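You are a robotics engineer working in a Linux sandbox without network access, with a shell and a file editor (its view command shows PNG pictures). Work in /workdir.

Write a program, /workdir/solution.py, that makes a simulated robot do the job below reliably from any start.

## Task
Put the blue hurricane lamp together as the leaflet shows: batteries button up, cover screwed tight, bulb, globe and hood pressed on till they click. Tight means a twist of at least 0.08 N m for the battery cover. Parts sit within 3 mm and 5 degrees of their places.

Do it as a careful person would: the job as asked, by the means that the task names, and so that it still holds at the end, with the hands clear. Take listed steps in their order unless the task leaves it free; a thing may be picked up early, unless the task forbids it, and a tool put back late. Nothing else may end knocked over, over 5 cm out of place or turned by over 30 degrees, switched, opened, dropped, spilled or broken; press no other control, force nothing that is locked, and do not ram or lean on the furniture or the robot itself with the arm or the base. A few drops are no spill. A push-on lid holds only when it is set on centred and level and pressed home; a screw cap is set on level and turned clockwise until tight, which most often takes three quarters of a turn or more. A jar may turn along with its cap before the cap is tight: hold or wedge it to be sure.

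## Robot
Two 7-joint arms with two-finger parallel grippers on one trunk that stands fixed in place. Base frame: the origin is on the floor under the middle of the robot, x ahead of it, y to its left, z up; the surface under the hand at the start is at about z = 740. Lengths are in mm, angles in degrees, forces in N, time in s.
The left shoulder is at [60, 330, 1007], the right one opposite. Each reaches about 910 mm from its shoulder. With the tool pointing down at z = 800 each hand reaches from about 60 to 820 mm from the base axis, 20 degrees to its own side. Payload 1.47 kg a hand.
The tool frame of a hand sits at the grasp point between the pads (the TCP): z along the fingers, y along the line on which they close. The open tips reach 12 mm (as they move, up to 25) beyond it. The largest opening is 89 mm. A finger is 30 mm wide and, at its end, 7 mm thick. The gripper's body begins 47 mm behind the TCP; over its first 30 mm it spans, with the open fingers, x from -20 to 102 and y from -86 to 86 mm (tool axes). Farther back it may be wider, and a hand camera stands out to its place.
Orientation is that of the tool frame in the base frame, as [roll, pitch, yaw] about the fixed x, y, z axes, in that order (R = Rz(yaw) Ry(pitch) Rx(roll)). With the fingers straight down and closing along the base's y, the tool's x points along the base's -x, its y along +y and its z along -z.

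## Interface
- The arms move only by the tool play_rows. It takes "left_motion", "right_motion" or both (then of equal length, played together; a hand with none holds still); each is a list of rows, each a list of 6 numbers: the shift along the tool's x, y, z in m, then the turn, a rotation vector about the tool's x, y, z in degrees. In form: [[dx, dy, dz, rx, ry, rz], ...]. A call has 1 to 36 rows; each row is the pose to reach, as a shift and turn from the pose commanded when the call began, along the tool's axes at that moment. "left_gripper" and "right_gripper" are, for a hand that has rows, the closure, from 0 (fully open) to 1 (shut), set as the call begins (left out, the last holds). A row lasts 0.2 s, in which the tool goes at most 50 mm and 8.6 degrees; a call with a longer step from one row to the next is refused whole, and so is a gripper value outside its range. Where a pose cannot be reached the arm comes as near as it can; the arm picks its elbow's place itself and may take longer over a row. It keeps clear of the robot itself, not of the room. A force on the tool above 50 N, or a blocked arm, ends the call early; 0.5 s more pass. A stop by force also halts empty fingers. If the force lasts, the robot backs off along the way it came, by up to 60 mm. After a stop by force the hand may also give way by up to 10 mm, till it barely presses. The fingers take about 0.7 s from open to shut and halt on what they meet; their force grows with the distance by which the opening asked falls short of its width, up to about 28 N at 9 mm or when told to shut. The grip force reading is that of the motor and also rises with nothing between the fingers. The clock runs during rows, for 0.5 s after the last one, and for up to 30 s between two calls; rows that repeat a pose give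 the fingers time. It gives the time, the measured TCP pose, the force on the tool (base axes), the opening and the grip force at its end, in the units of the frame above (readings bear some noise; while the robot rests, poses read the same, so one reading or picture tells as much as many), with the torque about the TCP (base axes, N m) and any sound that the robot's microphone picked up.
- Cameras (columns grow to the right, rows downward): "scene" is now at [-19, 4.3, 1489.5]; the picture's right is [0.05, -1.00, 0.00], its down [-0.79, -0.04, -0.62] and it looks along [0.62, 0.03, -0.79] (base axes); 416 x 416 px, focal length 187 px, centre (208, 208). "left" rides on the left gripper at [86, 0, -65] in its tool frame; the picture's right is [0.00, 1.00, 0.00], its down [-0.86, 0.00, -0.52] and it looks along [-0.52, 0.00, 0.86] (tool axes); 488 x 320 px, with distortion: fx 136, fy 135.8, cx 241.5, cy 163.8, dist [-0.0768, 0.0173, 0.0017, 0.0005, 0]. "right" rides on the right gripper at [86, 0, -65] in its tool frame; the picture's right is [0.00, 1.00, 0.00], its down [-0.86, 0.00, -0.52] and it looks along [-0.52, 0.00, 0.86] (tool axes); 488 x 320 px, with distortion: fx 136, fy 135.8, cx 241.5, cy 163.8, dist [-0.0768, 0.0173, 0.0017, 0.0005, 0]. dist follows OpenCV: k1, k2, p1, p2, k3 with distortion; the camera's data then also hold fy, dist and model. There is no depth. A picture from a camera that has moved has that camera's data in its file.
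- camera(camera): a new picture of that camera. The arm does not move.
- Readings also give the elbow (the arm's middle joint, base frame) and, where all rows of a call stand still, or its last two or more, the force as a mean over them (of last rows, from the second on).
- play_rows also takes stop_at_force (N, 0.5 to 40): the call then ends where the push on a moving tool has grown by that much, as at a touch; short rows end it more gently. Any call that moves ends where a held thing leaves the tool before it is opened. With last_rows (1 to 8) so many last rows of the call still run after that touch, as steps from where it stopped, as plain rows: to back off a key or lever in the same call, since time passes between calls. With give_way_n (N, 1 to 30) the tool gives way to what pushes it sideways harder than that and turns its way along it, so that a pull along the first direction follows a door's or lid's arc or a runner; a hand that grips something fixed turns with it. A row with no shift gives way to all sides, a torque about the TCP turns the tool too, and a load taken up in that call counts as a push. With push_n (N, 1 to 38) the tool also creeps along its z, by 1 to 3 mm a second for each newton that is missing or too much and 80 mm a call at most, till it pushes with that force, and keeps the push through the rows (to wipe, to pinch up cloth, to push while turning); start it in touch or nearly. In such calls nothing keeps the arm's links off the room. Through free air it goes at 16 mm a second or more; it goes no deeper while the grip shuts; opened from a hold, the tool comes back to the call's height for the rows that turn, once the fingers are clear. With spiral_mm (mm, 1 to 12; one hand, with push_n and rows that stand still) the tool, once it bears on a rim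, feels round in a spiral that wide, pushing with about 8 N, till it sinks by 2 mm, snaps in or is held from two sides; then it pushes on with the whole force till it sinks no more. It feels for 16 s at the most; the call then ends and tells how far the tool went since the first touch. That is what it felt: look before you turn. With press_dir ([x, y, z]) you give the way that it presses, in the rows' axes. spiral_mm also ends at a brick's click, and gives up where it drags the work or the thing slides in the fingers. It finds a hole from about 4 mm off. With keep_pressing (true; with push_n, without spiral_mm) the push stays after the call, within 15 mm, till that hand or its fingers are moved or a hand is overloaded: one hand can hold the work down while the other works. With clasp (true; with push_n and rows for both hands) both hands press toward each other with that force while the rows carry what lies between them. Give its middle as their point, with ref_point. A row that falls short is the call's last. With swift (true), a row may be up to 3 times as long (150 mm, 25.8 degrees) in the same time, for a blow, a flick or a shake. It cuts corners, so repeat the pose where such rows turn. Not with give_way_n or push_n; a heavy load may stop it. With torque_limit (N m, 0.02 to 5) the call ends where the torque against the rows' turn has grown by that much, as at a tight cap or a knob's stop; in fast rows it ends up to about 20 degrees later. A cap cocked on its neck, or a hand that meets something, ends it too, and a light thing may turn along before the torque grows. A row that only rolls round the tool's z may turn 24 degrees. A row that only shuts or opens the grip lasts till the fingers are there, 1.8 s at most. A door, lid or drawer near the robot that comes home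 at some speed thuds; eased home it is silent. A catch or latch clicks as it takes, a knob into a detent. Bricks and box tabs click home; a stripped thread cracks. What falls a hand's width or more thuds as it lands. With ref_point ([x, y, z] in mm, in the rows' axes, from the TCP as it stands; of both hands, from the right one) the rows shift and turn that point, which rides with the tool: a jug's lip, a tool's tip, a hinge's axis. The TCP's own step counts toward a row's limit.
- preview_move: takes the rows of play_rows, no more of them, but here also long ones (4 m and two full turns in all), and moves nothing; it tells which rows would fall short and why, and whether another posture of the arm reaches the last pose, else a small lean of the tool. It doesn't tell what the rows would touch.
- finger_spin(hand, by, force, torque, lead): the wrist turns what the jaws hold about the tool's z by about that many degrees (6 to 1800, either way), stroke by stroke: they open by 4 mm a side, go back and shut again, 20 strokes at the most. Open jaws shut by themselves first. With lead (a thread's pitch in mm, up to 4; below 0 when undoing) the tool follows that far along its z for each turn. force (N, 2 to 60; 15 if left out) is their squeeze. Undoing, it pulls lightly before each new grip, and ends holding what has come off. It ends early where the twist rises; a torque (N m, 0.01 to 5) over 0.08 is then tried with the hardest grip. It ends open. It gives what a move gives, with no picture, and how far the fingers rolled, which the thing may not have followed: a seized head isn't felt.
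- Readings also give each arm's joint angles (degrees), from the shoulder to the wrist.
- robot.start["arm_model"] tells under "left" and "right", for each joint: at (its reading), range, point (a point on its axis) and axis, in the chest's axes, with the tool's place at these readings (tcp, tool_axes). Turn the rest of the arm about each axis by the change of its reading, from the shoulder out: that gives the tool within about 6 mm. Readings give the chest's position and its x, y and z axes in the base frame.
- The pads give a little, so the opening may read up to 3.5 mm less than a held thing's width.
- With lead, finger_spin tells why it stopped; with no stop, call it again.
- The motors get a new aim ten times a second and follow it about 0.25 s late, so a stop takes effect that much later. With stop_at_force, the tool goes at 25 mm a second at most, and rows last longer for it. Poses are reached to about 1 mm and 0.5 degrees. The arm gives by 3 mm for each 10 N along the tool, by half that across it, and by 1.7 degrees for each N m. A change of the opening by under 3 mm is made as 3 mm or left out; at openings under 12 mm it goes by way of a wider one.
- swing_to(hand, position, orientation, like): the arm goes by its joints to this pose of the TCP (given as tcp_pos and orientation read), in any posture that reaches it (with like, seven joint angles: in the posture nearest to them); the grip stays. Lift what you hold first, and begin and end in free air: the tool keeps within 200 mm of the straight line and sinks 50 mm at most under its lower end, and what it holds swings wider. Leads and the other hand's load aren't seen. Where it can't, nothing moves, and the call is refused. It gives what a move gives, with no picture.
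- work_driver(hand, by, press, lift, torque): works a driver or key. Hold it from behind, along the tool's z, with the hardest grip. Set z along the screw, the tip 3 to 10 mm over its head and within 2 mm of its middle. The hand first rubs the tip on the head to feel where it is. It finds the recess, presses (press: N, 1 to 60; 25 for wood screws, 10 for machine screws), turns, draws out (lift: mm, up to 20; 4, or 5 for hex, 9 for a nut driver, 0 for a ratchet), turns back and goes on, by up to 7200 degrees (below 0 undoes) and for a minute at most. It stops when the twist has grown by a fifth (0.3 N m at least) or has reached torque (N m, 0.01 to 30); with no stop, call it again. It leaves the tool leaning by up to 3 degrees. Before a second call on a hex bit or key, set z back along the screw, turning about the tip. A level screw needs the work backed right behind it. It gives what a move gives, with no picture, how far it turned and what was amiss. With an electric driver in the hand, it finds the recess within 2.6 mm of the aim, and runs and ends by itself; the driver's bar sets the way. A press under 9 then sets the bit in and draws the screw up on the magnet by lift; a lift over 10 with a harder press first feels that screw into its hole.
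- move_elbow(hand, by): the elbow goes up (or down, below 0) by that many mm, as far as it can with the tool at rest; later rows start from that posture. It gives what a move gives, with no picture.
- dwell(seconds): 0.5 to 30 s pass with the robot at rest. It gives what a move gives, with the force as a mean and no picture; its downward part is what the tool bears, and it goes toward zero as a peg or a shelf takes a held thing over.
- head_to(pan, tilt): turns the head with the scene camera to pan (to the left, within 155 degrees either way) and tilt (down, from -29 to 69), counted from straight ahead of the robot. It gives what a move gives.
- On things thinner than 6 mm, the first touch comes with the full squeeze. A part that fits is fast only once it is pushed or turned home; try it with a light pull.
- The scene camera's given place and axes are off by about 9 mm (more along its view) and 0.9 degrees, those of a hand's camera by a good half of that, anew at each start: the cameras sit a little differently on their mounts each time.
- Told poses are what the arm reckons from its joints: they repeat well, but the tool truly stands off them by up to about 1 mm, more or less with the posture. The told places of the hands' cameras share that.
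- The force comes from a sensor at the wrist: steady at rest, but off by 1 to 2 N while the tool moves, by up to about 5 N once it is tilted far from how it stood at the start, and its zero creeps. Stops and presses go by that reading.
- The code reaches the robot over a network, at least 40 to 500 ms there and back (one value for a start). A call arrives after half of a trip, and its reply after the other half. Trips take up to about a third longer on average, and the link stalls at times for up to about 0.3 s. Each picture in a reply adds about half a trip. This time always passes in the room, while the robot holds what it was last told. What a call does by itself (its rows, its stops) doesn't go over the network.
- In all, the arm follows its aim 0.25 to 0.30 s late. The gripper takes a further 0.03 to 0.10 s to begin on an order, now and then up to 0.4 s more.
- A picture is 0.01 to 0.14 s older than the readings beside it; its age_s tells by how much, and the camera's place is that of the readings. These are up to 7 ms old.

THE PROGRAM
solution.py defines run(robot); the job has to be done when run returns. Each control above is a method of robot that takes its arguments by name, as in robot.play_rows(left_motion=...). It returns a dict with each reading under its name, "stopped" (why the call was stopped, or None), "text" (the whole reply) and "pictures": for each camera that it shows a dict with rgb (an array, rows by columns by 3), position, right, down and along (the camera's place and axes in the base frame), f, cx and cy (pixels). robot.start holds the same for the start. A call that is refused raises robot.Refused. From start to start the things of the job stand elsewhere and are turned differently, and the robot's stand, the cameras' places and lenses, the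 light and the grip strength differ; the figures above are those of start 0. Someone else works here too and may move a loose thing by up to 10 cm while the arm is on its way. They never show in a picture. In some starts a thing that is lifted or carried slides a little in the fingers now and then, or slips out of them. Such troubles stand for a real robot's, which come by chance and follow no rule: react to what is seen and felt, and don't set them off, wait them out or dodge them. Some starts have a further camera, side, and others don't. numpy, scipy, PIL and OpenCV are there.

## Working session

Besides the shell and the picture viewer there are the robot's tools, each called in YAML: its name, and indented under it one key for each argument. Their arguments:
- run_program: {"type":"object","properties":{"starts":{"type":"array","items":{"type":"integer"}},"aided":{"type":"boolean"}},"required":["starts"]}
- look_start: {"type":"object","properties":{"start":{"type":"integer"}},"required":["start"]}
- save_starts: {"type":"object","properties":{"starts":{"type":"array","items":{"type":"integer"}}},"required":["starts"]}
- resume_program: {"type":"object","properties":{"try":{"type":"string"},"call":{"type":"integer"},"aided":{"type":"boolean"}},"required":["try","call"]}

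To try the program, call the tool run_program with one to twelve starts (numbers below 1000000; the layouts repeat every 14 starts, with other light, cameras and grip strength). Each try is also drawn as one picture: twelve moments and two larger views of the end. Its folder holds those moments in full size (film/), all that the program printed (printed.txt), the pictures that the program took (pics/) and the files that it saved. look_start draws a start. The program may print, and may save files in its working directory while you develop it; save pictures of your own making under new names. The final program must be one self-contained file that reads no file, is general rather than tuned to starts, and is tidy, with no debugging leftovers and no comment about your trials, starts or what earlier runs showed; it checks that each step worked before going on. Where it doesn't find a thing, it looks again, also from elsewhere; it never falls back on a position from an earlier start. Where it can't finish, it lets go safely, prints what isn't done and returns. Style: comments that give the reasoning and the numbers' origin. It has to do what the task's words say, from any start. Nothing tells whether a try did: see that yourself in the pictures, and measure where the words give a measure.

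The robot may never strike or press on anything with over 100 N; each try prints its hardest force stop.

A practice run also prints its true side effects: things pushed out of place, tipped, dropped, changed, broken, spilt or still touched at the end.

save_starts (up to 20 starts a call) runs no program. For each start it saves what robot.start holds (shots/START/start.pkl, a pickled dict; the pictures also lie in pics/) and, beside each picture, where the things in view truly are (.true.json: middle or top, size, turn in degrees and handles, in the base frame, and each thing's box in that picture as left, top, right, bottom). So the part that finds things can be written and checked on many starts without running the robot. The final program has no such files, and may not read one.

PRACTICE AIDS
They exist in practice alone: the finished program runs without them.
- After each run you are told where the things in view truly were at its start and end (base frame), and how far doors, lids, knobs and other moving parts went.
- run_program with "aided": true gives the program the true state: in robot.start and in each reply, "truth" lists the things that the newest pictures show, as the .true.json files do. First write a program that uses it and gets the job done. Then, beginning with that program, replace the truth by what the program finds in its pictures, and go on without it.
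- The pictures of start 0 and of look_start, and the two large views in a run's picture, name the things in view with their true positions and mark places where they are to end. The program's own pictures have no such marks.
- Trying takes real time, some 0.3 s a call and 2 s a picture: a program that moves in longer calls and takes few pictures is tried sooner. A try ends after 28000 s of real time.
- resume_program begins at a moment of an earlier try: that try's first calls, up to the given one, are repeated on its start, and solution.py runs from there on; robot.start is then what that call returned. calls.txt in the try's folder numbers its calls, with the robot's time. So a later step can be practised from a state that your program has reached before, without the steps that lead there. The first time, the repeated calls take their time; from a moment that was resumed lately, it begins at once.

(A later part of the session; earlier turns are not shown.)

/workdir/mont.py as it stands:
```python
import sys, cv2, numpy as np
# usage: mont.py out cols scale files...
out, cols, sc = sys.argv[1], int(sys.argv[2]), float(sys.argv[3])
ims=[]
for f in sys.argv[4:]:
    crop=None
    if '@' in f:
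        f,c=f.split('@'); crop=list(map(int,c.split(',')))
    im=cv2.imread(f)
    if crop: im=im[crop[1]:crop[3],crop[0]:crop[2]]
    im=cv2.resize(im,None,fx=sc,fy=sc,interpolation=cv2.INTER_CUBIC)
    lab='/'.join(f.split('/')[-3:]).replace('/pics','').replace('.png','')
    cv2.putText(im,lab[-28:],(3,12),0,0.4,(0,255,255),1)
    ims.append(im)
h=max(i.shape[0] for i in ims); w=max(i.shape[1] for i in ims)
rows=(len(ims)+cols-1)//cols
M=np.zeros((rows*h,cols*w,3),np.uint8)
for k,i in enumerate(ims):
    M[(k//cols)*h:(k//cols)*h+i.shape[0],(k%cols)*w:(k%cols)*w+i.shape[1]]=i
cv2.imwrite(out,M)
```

```bash
cd /workdir/runs/022_start0 && sed -n 1,125p log.txt | cut -c1-210
```

```text
#1 2.6 l swing_to [] at [ 380.5  480.4 1090. ] F [0.  0.1 0. ] w 88.8 j [ -20  -24   -4  120   -2   84 -114] el 1296 
#2 4.7 r swing_to [] at [ 379.6 -330.4 1089.6] F [-0.4 -0.1 -0.1] w 88.8 j [  1 -30  -1 125   0  86 -89] el 1286 
  preview left 8 every row is in reach
#4 12.1 l play_rows [31] at [ 534.   324.7 1061.9] F [0.1 0.2 0. ] w 88.8 j [-28  -2  32 103  -9  78  89] el 1301 
#5 13.4 l play_rows [3] at [ 540.4  320.  1059.5] F [-0.1  0.1  0. ] w 88.8 j [-27   1  33 102 -11  79  97] el 1300 
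#6 13.4 l camera [] at [ 540.4  320.  1059.5] F [-0.1  0.1  0. ] w 88.8 j [-27   1  33 102 -11  79  97] el 1300 
  preview left 5 every row is in reach
#8 19.2 l play_rows [20] at [ 609.7  169.9 1060.2] F [ 0.1  0.1 -0.1] w 88.8 j [-26  15  49  91 -13  69   8] el 1281 
#9 19.2 l camera [] at [ 609.7  169.9 1060.2] F [ 0.1  0.1 -0.1] w 88.8 j [-26  15  49  91 -13  69   8] el 1281 
  preview left 5 every row is in reach
#11 24.4 l play_rows [18] at [ 511.    90.2 1060. ] F [-0.1 -0.1 -0.2] w 88.8 j [-38  12  69  97  -2  77 -78] el 1290 
#12 24.4 l camera [] at [ 511.    90.2 1060. ] F [-0.1 -0.1 -0.2] w 88.8 j [-38  12  69  97  -2  77 -78] el 1290 
  preview left 4 every row is in reach
#14 27.9 l play_rows [9] at [ 560.4  250.1 1059.9] F [-0.1 -0.1  0. ] w 88.8 j [ -48   23   68   86  -13   90 -120] el 1268 
#15 27.9 l camera [] at [ 560.4  250.1 1059.9] F [-0.1 -0.1  0. ] w 88.8 j [ -48   23   68   86  -13   90 -120] el 1268 
#16 31.9 l play_rows [13] at [ 380.1  479.6 1089.5] F [ 0.1  0.  -0.2] w 88.8 j [ -79  -34   39  119   21   88 -136] el 1273 
#17 34.1 l swing_to [] at [ 379.9  480.1 1089.7] F [0.  0.1 0. ] w 88.8 j [ -20  -24   -4  120   -2   84 -114] el 1296 
  preview right 8 every row is in reach
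#19 40.8 r play_rows [27] at [ 539.6 -139.1 1060.5] F [-0.3  0.1 -0.1] w 88.8 j [ -3   9  32  93 -15  81  99] el 1290 
#20 40.8 r camera [] at [ 539.6 -139.1 1060.5] F [-0.3  0.1 -0.1] w 88.8 j [ -3   9  32  93 -15  81  99] el 1290 
  preview right 5 every row is in reach
#22 46.0 r play_rows [18] at [ 609.9   10.3 1059.7] F [-0.1  0.   0.2] w 88.8 j [  3  34  47  66 -27  79  13] el 1229 
#23 46.0 r camera [] at [ 609.9   10.3 1059.7] F [-0.1  0.   0.2] w 88.8 j [  3  34  47  66 -27  79  13] el 1229 
  preview right 5 every row is in reach
#25 51.3 r play_rows [18] at [ 510.    89.5 1059.8] F [0.1 0.2 0.3] w 88.8 j [  3  44  67  62 -31  91 -64] el 1205 
#26 51.3 r camera [] at [ 510.    89.5 1059.8] F [0.1 0.2 0.3] w 88.8 j [  3  44  67  62 -31  91 -64] el 1205 
  preview right 4 every row is in reach
#28 54.8 r play_rows [9] at [ 560.1  -69.9 1060.5] F [-0.5  0.3  0.1] w 88.8 j [ -17   44   75   66  -33  101 -110] el 1208 
#29 54.8 r camera [] at [ 560.1  -69.9 1060.5] F [-0.5  0.3  0.1] w 88.8 j [ -17   44   75   66  -33  101 -110] el 1208 
#30 59.1 r play_rows [15] at [ 379.5 -329.  1090.8] F [ 0.1 -0.1 -0.1] w 88.8 j [-113   48  139  123  -30   97  -57] el 1233 
#31 63.1 r swing_to [] at [ 379.5 -330.5 1090. ] F [-0.3  0.1  0.2] w 88.8 j [  0 -31   0 125   0  86 -90] el 1286 
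SURVEY 11s cpu [array([-1.9,  1.8,  3.9, -0.1,  0.2, -1.1]), array([-3.6,  0.6, -1.2, -0.1,  0.1, -0.2])]
    base [534.8  65.6 760. ] tilt 0 head -142
    cover [ 467.6 -113.7  773. ] tilt 0 head -88
    hood [ 671.8 -109.   763.5] tilt 0 head 128
    battery [627.2 340.8 769.7] tilt 0 head -134
    battery [487.4 261.1 769.7] tilt 0 head -130
    battery [351.  275.8 769.7] tilt 0 head -116
    globe [590.3 216.7 769. ] tilt 90 head -93
    bulb [421.4 131.7 751.2] tilt 88 head -158
  preview left 16 every row is in reach
CHOOSE battery left grip 1 cost 0.0+0.0 pick [623.2 340.7 804.5] tw -1 put [509.   63.1 811.5] tw 36 0.2s
#33 75.7 l play_rows [1, 0.45945945945945943] at [ 379.9  479.8 1089.9] F [-0.2 -0.1  0.3] w 48.1 j [ -20  -24   -4  120   -2   84 -114] el 1296 
#34 80.2 l play_rows [18] at [623.  340.8 842.6] F [-0.3 -0.1  0. ] w 48.1 j [ -8  26   8 104  -4  50   2] el 1248 
#35 80.2 l camera [] at [623.  340.8 842.6] F [-0.3 -0.1  0. ] w 48.1 j [ -8  26   8 104  -4  50   2] el 1248 
  sight battery moved [-0.4 -2.4  0. ] 0.1 agree 0.73 err [-0.2 -0.7 -0.2] tilt 0/0
#36 82.1 l play_rows [2] at [623.1 337.7 842.5] F [-0.3 -0.1 -0.1] w 48.1 j [ -7  26   8 104  -4  50   2] el 1248 
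#37 84.5 l play_rows [8, 5] at [622.2 338.3 804.2] F [-0.2  0.   0.3] w 48.1 j [ -7  29   7 106  -5  45   3] el 1237 
#38 85.9 l play_rows [1, 1.0] at [622.2 338.3 804.6] F [-0.2  0.   0.3] w 32.9 j [ -7  29   7 106  -5  45   2] el 1237 
#39 87.3 l play_rows [3] at [621.9 338.6 843.8] F [-0.4 -0.2 -1.2] w 32.9 j [ -7  26   7 104  -4  51   2] el 1249 
  preview left 7 every row is in reach
#41 91.2 l play_rows [13] at [510.5  62.9 905.5] F [-0.3  0.  -1.2] w 32.9 j [ 15  14  17 110  -5  56  40] el 1278 
#42 91.2 l camera [] at [510.5  62.9 905.5] F [-0.3  0.  -1.2] w 32.9 j [ 15  14  17 110  -5  56  40] el 1278 
  sight base moved [1.2 0.5 0. ] 0.2 agree 0.82 err [0.9 0.1 0. ] tilt 0/0
  held battery moved [ 1.7 -0.1 -1.6] [ 0.2 -0.3  0. ] agree 0.76 err [ 0.3 -0.5  0.3] tilt 0/0
#43 93.0 l play_rows [2] at [508.   63.6 906. ] F [-0.2  0.1 -1.3] w 32.9 j [ 15  13  17 112  -5  55  40] el 1280 
#44 96.0 l play_rows [11, 5] at [507.7  63.4 854.4] F [-0.2  0.  -1.1] w 32.9 j [ 16  18  16 114  -7  48  41] el 1270 
#45 96.0 l camera [] at [507.7  63.4 854.4] F [-0.2  0.  -1.1] w 32.9 j [ 16  18  16 114  -7  48  41] el 1270 
  sight base moved [-0.4 -0.3  0. ] -0.2 agree 0.78 err [ 0.5 -0.2  0. ] tilt 0/0
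  held battery moved [ 1.   0.  -0.4] [-0.   1.1 -0. ] agree 0.77 err [1.1 0.  0.6] tilt 0/1
#46 97.8 l play_rows [2] at [508.4  63.7 851.1] F [-0.1  0.1 -1.2] w 32.9 j [ 15  19  17 114  -6  49  40] el 1268 
#47 99.0 l play_rows [2] at [508.4  63.7 851.1] F [ 0.   0.1 -1.4] w 32.9 j [ 15  19  17 114  -6  49  40] el 1268 
#48 104.3 l play_rows [23, 4] at [508.5  63.2 812. ] F [0.  0.3 0.2] w 32.9 j [ 14  23  18 115  -9  44  42] el 1257 ["stopped in row 22 (left hand): the force on the tool changed by as much as was asked; the co
FASTEN battery gap 2.4 -> 2.4 True
#49 105.6 l play_rows [2] at [508.5  63.2 812. ] F [0.  0.2 0.3] w 32.9 j [ 14  23  18 115  -9  44  42] el 1257 
#50 106.6 l play_rows [1] at [508.4  63.4 812.5] F [ 0.5  0.1 -1.2] w 32.9 j [ 14  23  18 115  -9  44  42] el 1257 
#51 107.9 l play_rows [1, 0.45945945945945943] at [508.2  63.2 812.5] F [0.  0.1 0.2] w 48.1 j [ 14  23  18 115  -9  44  43] el 1257 
#52 113.2 l play_rows [22] at [ 380.2  481.5 1088.4] F [-0.2  0.2  0. ] w 48.1 j [  -5  -25  -15  120   -6   84 -109] el 1294 
#53 114.5 l swing_to [] at [ 380.   480.  1089.7] F [0.  0.3 0.2] w 48.1 j [ -20  -24   -4  120   -2   84 -114] el 1296 
  preview left 15 every row is in reach
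CHOOSE battery left grip 0 cost 0.1+0.0 pick [491.3 260.  804.5] tw -6 put [550.5  44.7 811.5] tw -24 0.2s
#55 116.1 l play_rows [1, 0.45945945945945943] at [ 380.   480.  1089.9] F [0.  0.4 0.1] w 48.1 j [ -20  -24   -4  120   -2   84 -114] el 1296 
#56 120.5 l play_rows [18] at [492.5 259.8 842.5] F [-0.3  0.2  0.1] w 48.1 j [-14   5  24 134  -3  42  -3] el 1294 
#57 120.5 l camera [] at [492.5 259.8 842.5] F [-0.3  0.2  0.1] w 48.1 j [-14   5  24 134  -3  42  -3] el 1294 
  sight battery moved [ 0.4 -1.2  0. ] -0.2 agree 0.74 err [-1.2 -0.2 -0.2] tilt 0/0
#58 122.3 l play_rows [2] at [492.  259.6 842.6] F [-0.1  0.3  0.2] w 48.1 j [-14   5  24 134  -3  42  -4] el 1294 
#59 124.8 l play_rows [8, 5] at [491.5 258.7 804.7] F [-0.2  0.3  0.2] w 48.1 j [-14  10  23 135  -7  35  -1] el 1286 
#60 126.3 l play_rows [1, 1.0] at [491.5 258.6 804.9] F [-0.3  0.4  0.2] w 32.9 j [-14  10  23 135  -7  35  -1] el 1286 
#61 127.8 l play_rows [3] at [491.4 258.5 844.8] F [-0.4  0.5 -1.1] w 32.9 j [-14   5  24 134  -3  42  -4] el 1295 
  preview left 6 every row is in reach
#63 131.4 l play_rows [12] at [551.3  45.  904.5] F [-0.2  0.5 -1.1] w 32.9 j [  0  26  35  98 -16  61 -14] el 1252 
#64 131.4 l camera [] at [551.3  45.  904.5] F [-0.2  0.5 -1.1] w 32.9 j [  0  26  35  98 -16  61 -14] el 1252 
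  sight base moved [-0.3  0.6  0. ] -0.2 agree 0.76 err [0.2 0.5 0. ] tilt 0/0
  held battery moved [ 1.  -0.  -1.1] [ 0.3  0.5 -0. ] agree 0.71 err [ 0.2 -0.5  0.8] tilt 0/1
#65 133.2 l play_rows [2] at [550.1  46.1 905.3] F [-0.4  0.4 -1.1] w 32.9 j [  0  26  35  98 -16  62 -14] el 1251 
#66 136.0 l play_rows [10, 5] at [550.2  45.7 854.8] F [-0.3  0.2 -1.1] w 32.9 j [  2  30  33 101 -19  55 -12] el 1240 
#67 136.0 l camera [] at [550.2  45.7 854.8] F [-0.3  0.2 -1.1] w 32.9 j [  2  30  33 101 -19  55 -12] el 1240 
  sight base moved [-0.1 -0.7  0. ] 0.7 agree 0.75 err [ 0.1 -0.3  0. ] tilt 0/0
  held battery moved [1.2 0.  2.1] [-0.   1.9 -0. ] agree 0.63 err [ 0.2  0.3 -2. ] tilt 0/2
#68 137.8 l play_rows [2] at [550.7  44.5 853.8] F [-0.3  0.4 -1.3] w 32.9 j [  3  31  32  99 -20  58 -11] el 1235 
#69 139.1 l play_rows [2] at [550.6  44.5 853.8] F [-0.4  0.3 -1.3] w 32.9 j [  3  31  33  99 -20  58 -11] el 1235 
#70 144.5 l play_rows [23, 4] at [551.1  44.1 812.5] F [-0.3  0.5  0.5] w 32.9 j [  4  35  31 100 -22  53 -10] el 1222 ["stopped in row 23 (left hand): the force on the tool changed by as much as was asked; the
FASTEN battery gap 0.1 -> 0.1 True
#71 145.8 l play_rows [2] at [551.1  44.1 812.5] F [-0.2  0.4  0.6] w 32.9 j [  4  35  31 100 -22  53 -10] el 1222 
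#72 146.8 l play_rows [1] at [550.9  44.2 812.7] F [-0.1  0.4 -1.1] w 32.9 j [  4  35  31 100 -22  54 -10] el 1222 
#73 148.0 l play_rows [1, 0.45945945945945943] at [551.2  43.8 813.3] F [-0.1  0.4  0.3] w 48.1 j [  4  35  31 100 -22  54 -10] el 1222 
#74 153.4 l play_rows [23] at [ 378.5  479.9 1090.4] F [-0.3  0.3  0.3] w 48.1 j [ -30  -24    3  120    1   84 -116] el 1296 
#75 154.6 l swing_to [] at [ 380.   480.2 1090.5] F [-0.4  0.2  0.2] w 48.1 j [ -21  -24   -3  120   -1   84 -114] el 1296 
  preview right 15 every row is in reach
CHOOSE battery right grip 0 cost 1.3+0.5 pick [349.9 279.6 804.5] tw 40 put [545.7  89.4 811.5] tw 25 0.1s
#77 156.5 r play_rows [1, 0.45945945945945943] at [ 380.  -330.2 1090. ] F [-0.1 -0.2 -0.1] w 48.1 j [  1 -30   0 125   0  86 -90] el 1286 
#78 161.9 r play_rows [23] at [349.9 280.  842.5] F [-0.1 -0.1 -0.2] w 48.1 j [ 50  52  25  65 -21  68 -30] el 1151 
#79 161.9 r camera [] at [349.9 280.  842.5] F [-0.1 -0.1 -0.2] w 48.1 j [ 50  52  25  65 -21  68 -30] el 1151 
  sight battery moved [ 4.6 -2.5  0. ] 0.6 agree 0.72 err [ 2.6 -1.7 -0.2] tilt 0/0
#80 163.7 r play_rows [2] at [354.2 276.6 842.6] F [-0.2  0.2  0.9] w 48.1 j [ 49  52  26  65 -21  68 -32] el 1152 
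#81 166.2 r play_rows [8, 5] at [354.1 277.  804.2] F [-0.2 -0.3  0.1] w 48.1 j [ 49  54  25  67 -22  64 -31] el 1140 
#82 167.6 r play_rows [1, 1.0] at [355.  277.4 804.5] F [-0.8 -0.1  0.3] w 32.4 j [ 49  54  24  67 -22  63 -30] el 1140 
#83 169.0 r play_rows [3] at [354.2 277.5 844.1] F [-0.4 -0.3 -1.5] w 32.4 j [ 50  51  25  65 -21  68 -31] el 1153 
  preview right 6 every row is in reach
#85 172.6 r play_rows [12] at [546.6  89.4 903.4] F [-0.2  0.  -1.2] w 32.4 j [ 29  39  18  74 -11  69 -19] el 1204 
#86 172.6 r camera [] at [546.6  89.4 903.4] F [-0.2  0.  -1.2] w 32.4 j [ 29  39  18  74 -11  69 -19] el 1204 
  sight base moved [ 0.5 -1.1  0. ] -1.3 agree 0.79 err [ 0.5 -1.4  0. ] tilt 0/0
  held battery moved [ 1.3 -0.2 -2.1] [ 0.6  0.6 -0. ] agree 0.71 err [ 1.3 -1.3  0.8] tilt 1/1
#87 174.5 r play_rows [2] at [545.5  87.3 903.6] F [ 0.1 -0.2 -1.3] w 32.4 j [ 29  38  17  75 -12  69 -17] el 1206 
#88 177.4 r play_rows [10, 5] at [545.9  87.7 853.8] F [ 0.   0.  -1.5] w 32.4 j [ 29  41  16  78 -13  62 -17] el 1194 
#89 177.4 r camera [] at [545.9  87.7 853.8] F [ 0.   0.  -1.5] w 32.4 j [ 29  41  16  78 -13  62 -17] el 1194 
  sight base moved [-0.5  0.3  0. ] -0.6 agree 0.76 err [ 0.  -1.1  0. ] tilt 0/0
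  held battery moved [ 0.4 -0.1  0.7] [ 0.4  0.4 -0. ] agree 0.70 err [ 1.1 -1.4  0.5] tilt 0/1
#90 179.2 r play_rows [2] at [545.9  88.3 851.9] F [-0.4 -0.2 -1.5] w 32.4 j [ 30  42  16  78 -13  63 -16] el 1193 
#91 180.4 r play_rows [2] at [545.8  88.3 851.8] F [-0.2  0.1 -1.6] w 32.4 j [ 30  42  16  78 -13  63 -16] el 1193 
#92 185.9 r play_rows [23, 4] at [545.8  87.8 811.6] F [-0.2  0.3  0.2] w 32.4 j [ 30  44  15  80 -14  58 -15] el 1181 ["stopped in row 23 (right hand): the force on the tool changed by as much as was asked; th
FASTEN battery gap 1.6 -> 1.6 True
#93 187.1 r play_rows [2] at [545.8  87.8 811.6] F [-0.2  0.1  0.3] w 32.4 j [ 30  44  15  80 -14  58 -15] el 1181 
#94 188.1 r play_rows [1] at [545.7  87.7 811.8] F [ 0.   0.4 -1.2] w 32.4 j [ 30  44  15  80 -14  58 -15] el 1181 
#95 189.4 r play_rows [1, 0.45945945945945943] at [545.8  87.9 812.3] F [-0.3 -0.1  0.1] w 47.6 j [ 30  44  15  80 -14  58 -15] el 1181 
```

View /workdir/runs/022_start0/film.png

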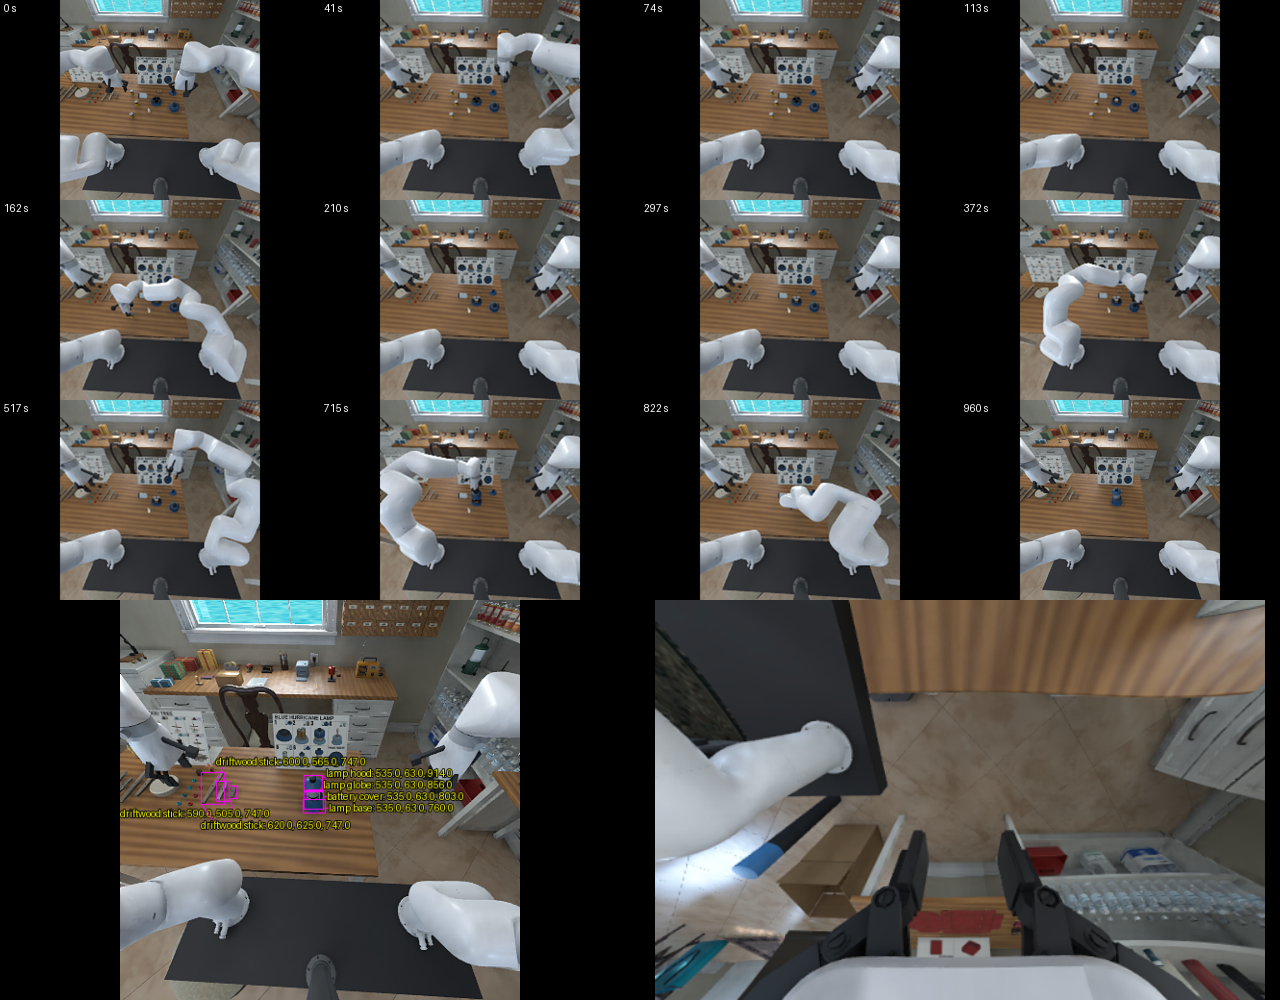

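```bash
cd /workdir/runs/022_start0 && grep -v "play_rows\|swing_to\|preview\|camera\|^    " log.txt | sed -n 22,200p | cut -c1-190; grep "finger_spin\|spiral\|\[2, 24" log.txt | cut -c1-520; cd ../..; python3 mont.py view/a.png 3 0.5 $(ls runs/022_start0/fit_*.jpg | sed -n '1,3p;10,11p;16,28p')
```

```text
FASTEN battery gap 1.6 -> 1.6 True
CHOOSE cover left grip 1 cost 0.1+0.0 pick [ 467.6 -113.7  816.6] tw 2 put [535.   64.9 846.6] tw 3 0.1s
  sight cover moved [0.3 1.  0. ] -1.1 agree 0.44 err [-0.1 -0.7  0. ] tilt 0/0
PRINT Setback: the cover is no longer where it was.
SURVEY 9s cpu [array([-1.9,  1.8,  3.9, -0.1,  0.2, -1.1]), array([-3.6,  0.6, -1.2, -0.1,  0.1, -0.2])]
CHOOSE cover left grip 0 cost 0.1+0.0 pick [ 467.6 -113.7  816.6] tw 17 put [534.4  65.7 846.6] tw -11 0.1s
  sight cover moved [0.7 0.9 0. ] -1.4 agree 0.44 err [ 0.4 -0.8  0. ] tilt 0/0
PRINT Setback: the cover is no longer where it was.
SURVEY 9s cpu [array([-1.9,  1.8,  3.9, -0.1,  0.2, -1.1]), array([-3.6,  0.6, -1.2, -0.1,  0.1, -0.2])]
CHOOSE cover left grip 0 cost 0.1+0.0 pick [ 467.5 -113.6  816.6] tw -13 put [534.4  65.7 846.6] tw -26 0.1s
  sight cover moved [-0.   0.8  0. ] -1.5 agree 0.43 err [-0.5 -0.8  0. ] tilt 0/0
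PRINT Setback: the cover is no longer where it was.
SURVEY 8s cpu [array([-1.9,  1.8,  3.9, -0.1,  0.2, -1.1]), array([-3.6,  0.6, -1.2, -0.1,  0.1, -0.2])]
CHOOSE cover left grip 1 cost 0.1+0.0 pick [ 467.5 -113.7  816.6] tw -13 put [534.3  65.6 846.6] tw 4 0.1s
  sight cover moved [-0.2  0.7  0. ] -1.1 agree 0.42 err [-0.7 -1.   0. ] tilt 0/0
PRINT Setback: the cover is no longer where it was.
SURVEY 5s cpu [array([-1.9,  1.8,  3.9, -0.1,  0.2, -1.1]), array([-3.6,  0.6, -1.2, -0.1,  0.1, -0.2])]
CHOOSE cover left grip 0 cost 0.1+0.0 pick [ 467.5 -113.7  816.6] tw 2 put [534.4  65.6 846.6] tw -26 0.1s
  sight cover moved [0.3 0.9 0. ] -2.1 agree 0.42 err [-0.2 -0.8  0. ] tilt 0/0
PRINT Setback: the cover is no longer where it was.
SURVEY 5s cpu [array([-1.9,  1.8,  3.9, -0.1,  0.2, -1.1]), array([-3.6,  0.6, -1.2, -0.1,  0.1, -0.2])]
CHOOSE cover left grip 1 cost 0.1+0.0 pick [ 467.4 -113.7  816.6] tw -28 put [534.4  65.6 846.6] tw -26 0.1s
  sight cover moved [-0.4  0.8  0. ] -1.3 agree 0.45 err [-1.  -0.9  0. ] tilt 0/0
PRINT Setback: the cover is no longer where it was.
SURVEY 5s cpu [array([-1.9,  1.8,  3.9, -0.1,  0.2, -1.1]), array([-3.6,  0.6, -1.2, -0.1,  0.1, -0.2])]
CHOOSE cover left grip 0 cost 0.1+0.0 pick [ 467.4 -113.7  816.6] tw -28 put [534.3  65.7 846.6] tw 4 0.1s
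  sight cover moved [-0.5  0.8  0. ] -1.6 agree 0.46 err [-1.  -0.9  0. ] tilt 0/0
  sight base moved [0.6 1.7 0. ] -4.8 agree 0.80 err [-0.1  1.4  0. ] tilt 0/0
  held cover moved [ 1.1 -0.1 -1.9] [ 0.3  0.1 -0. ] agree 0.72 err [0.5 1.7 2.4] tilt 1/0
  sight base moved [ 0.3 -0.   0. ] -0.3 agree 0.83 err [0.2 1.4 0. ] tilt 0/0
  held cover moved [ 1.  -0.  -0.2] [ 0.1  1.2 -0. ] agree 0.68 err [1.2 2.  2.9] tilt 0/1
#339 779.6 l finger_spin [900, 30, 0.15, 4] at [531.1  65.1 846.7] F [-0.7  1.3  0.5] w 47.6 j [  8  23  23 110  -9  49 -35] el 1258 ['fingers rolled: 729.0', 'strokes: 6', 'stopped: the twi
FASTEN cover gap 10.6 -> 2.3 True
CHOOSE bulb right grip 0 cost 0.6+1.4 pick [405.7 125.6 771.6] tw -41 put [518.1  77.3 867. ] tw 90 0.1s
  sight bulb moved [ 3.3 -4.1  0. ] -3.2 agree 0.72 err [ 1.1 -2.9  0.2] tilt 88/88
  sight base moved [-4.8 -3.   0. ] 3.0 agree 0.60 err [-0.6  0.3  0. ] tilt 0/0
  held bulb moved [-0.8 -0.1  2. ] [ 0.1  1.4 -0.1] agree 0.30 err [ 4.4 -2.8 -0.8] tilt 5/1
  sight base moved [ 1.  -0.3  0. ] 13.7 agree 0.63 err [ 0.5 -0.   0. ] tilt 0/0
  held bulb moved [ 2.2 -0.1 -1. ] [ 0.1 -1.7 -0.1] agree 0.30 err [ 0.9 -0.5 -2.4] tilt 6/2
FASTEN bulb gap 0.3 -> -0.9 True
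CHOOSE globe left grip 0 cost 2.9+1.1 pick [592.1 201.9 778.5] tw 109 put [536.2  72.7 870.7] tw 71 0.1s
  sight globe moved [ 1.9 -1.3  0. ] 0.1 agree 0.86 err [ 2.2 -0.6 -0. ] tilt 90/90
  sight base moved [1.7 2.1 0. ] 0.2 agree 0.68 err [1.2 3.1 0. ] tilt 0/0
  held globe moved [ 5.7 -0.1 -3.5] [ 0.1  4.5 -0.1] agree 0.46 err [ 0.3  0.5 -1.7] tilt 1/5
  sight base moved [0.1 0.  0. ] -0.6 agree 0.59 err [1.3 3.1 0. ] tilt 0/0
  held globe moved [-2.3 -0.   0.1] [ 0.  -3.4 -0. ] agree 0.54 err [0.9 2.2 0.1] tilt 5/4
FASTEN globe gap 6.9 -> 0.1 True
CHOOSE hood right grip 3 cost 0.3+0.3 pick [ 666.6 -110.4  792.5] tw -6 put [529.6  62.3 943.5] tw 8 0.1s
  sight hood moved [ 0.6 -1.4  0. ] 0.1 agree 0.84 err [ 1.2 -2.4  0.5] tilt 0/0
  sight base moved [ 0.1 -2.9 -0. ] 0.0 agree 0.69 err [0.4 1.3 0. ] tilt 0/0
  held hood moved [ 0.2  0.4 -3.7] [-0.4 -1.5 -0.2] agree 0.70 err [ 0.5 -0.5  4. ] tilt 1/1
  sight base moved [ 1.2 -0.7 -0. ] 0.0 agree 0.71 err [1.6 0.5 0. ] tilt 0/0
  held hood moved [ 0.2  0.4 -0.6] [-0.6  0.2 -0.3] agree 0.72 err [ 1.1 -1.2  3.8] tilt 1/1
FASTEN hood gap 12.0 -> 3.8 True
PRINT The lamp is put together.
#339 779.6 l finger_spin [900, 30, 0.15, 4] at [531.1  65.1 846.7] F [-0.7  1.3  0.5] w 47.6 j [  8  23  23 110  -9  49 -35] el 1258 ['fingers rolled: 729.0', 'strokes: 6', 'stopped: the twist at the wrist rose to the torque asked for']
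#362 832.1 r play_rows [2, 24, 5] at [513.1  68.5 866.3] F [-0.6 -0.2  0.3] w 22.8 j [-80 -38 126 114 -44  28 -69] el 1217 ['the right tool went since the first touch: [0.9, -0.9, -2.5]', 'heard: snap', 'stopped in row 2 (right hand): it sank and bears again, or is held from two sides; the commanded pose is now the measured one']
#392 891.6 l play_rows [2, 24, 5] at [536.   70.  870.8] F [-0.9  0.8  1.4] w 55.9 j [-24  40  43 100  26  65  62] el 1208 ['the left tool went since the first touch: [-0.2, -2.0, -7.1]', 'heard: snap', 'stopped in row 2 (left hand): it sank and bears again, or is held from two sides; the commanded pose is now the measured one']
#422 943.7 r play_rows [2, 24, 5] at [530.9  58.3 943.2] F [-1.3 -2.   0.7] w 33.6 j [ 17  13  22 116  -1  24  -8] el 1281 ['the right tool went since the first touch: [-0.9, -1.2, -7.8]', 'heard: snap', 'stopped in row 2 (right hand): it sank and bears again, or is held from two sides; the commanded pose is now the measured one']
```

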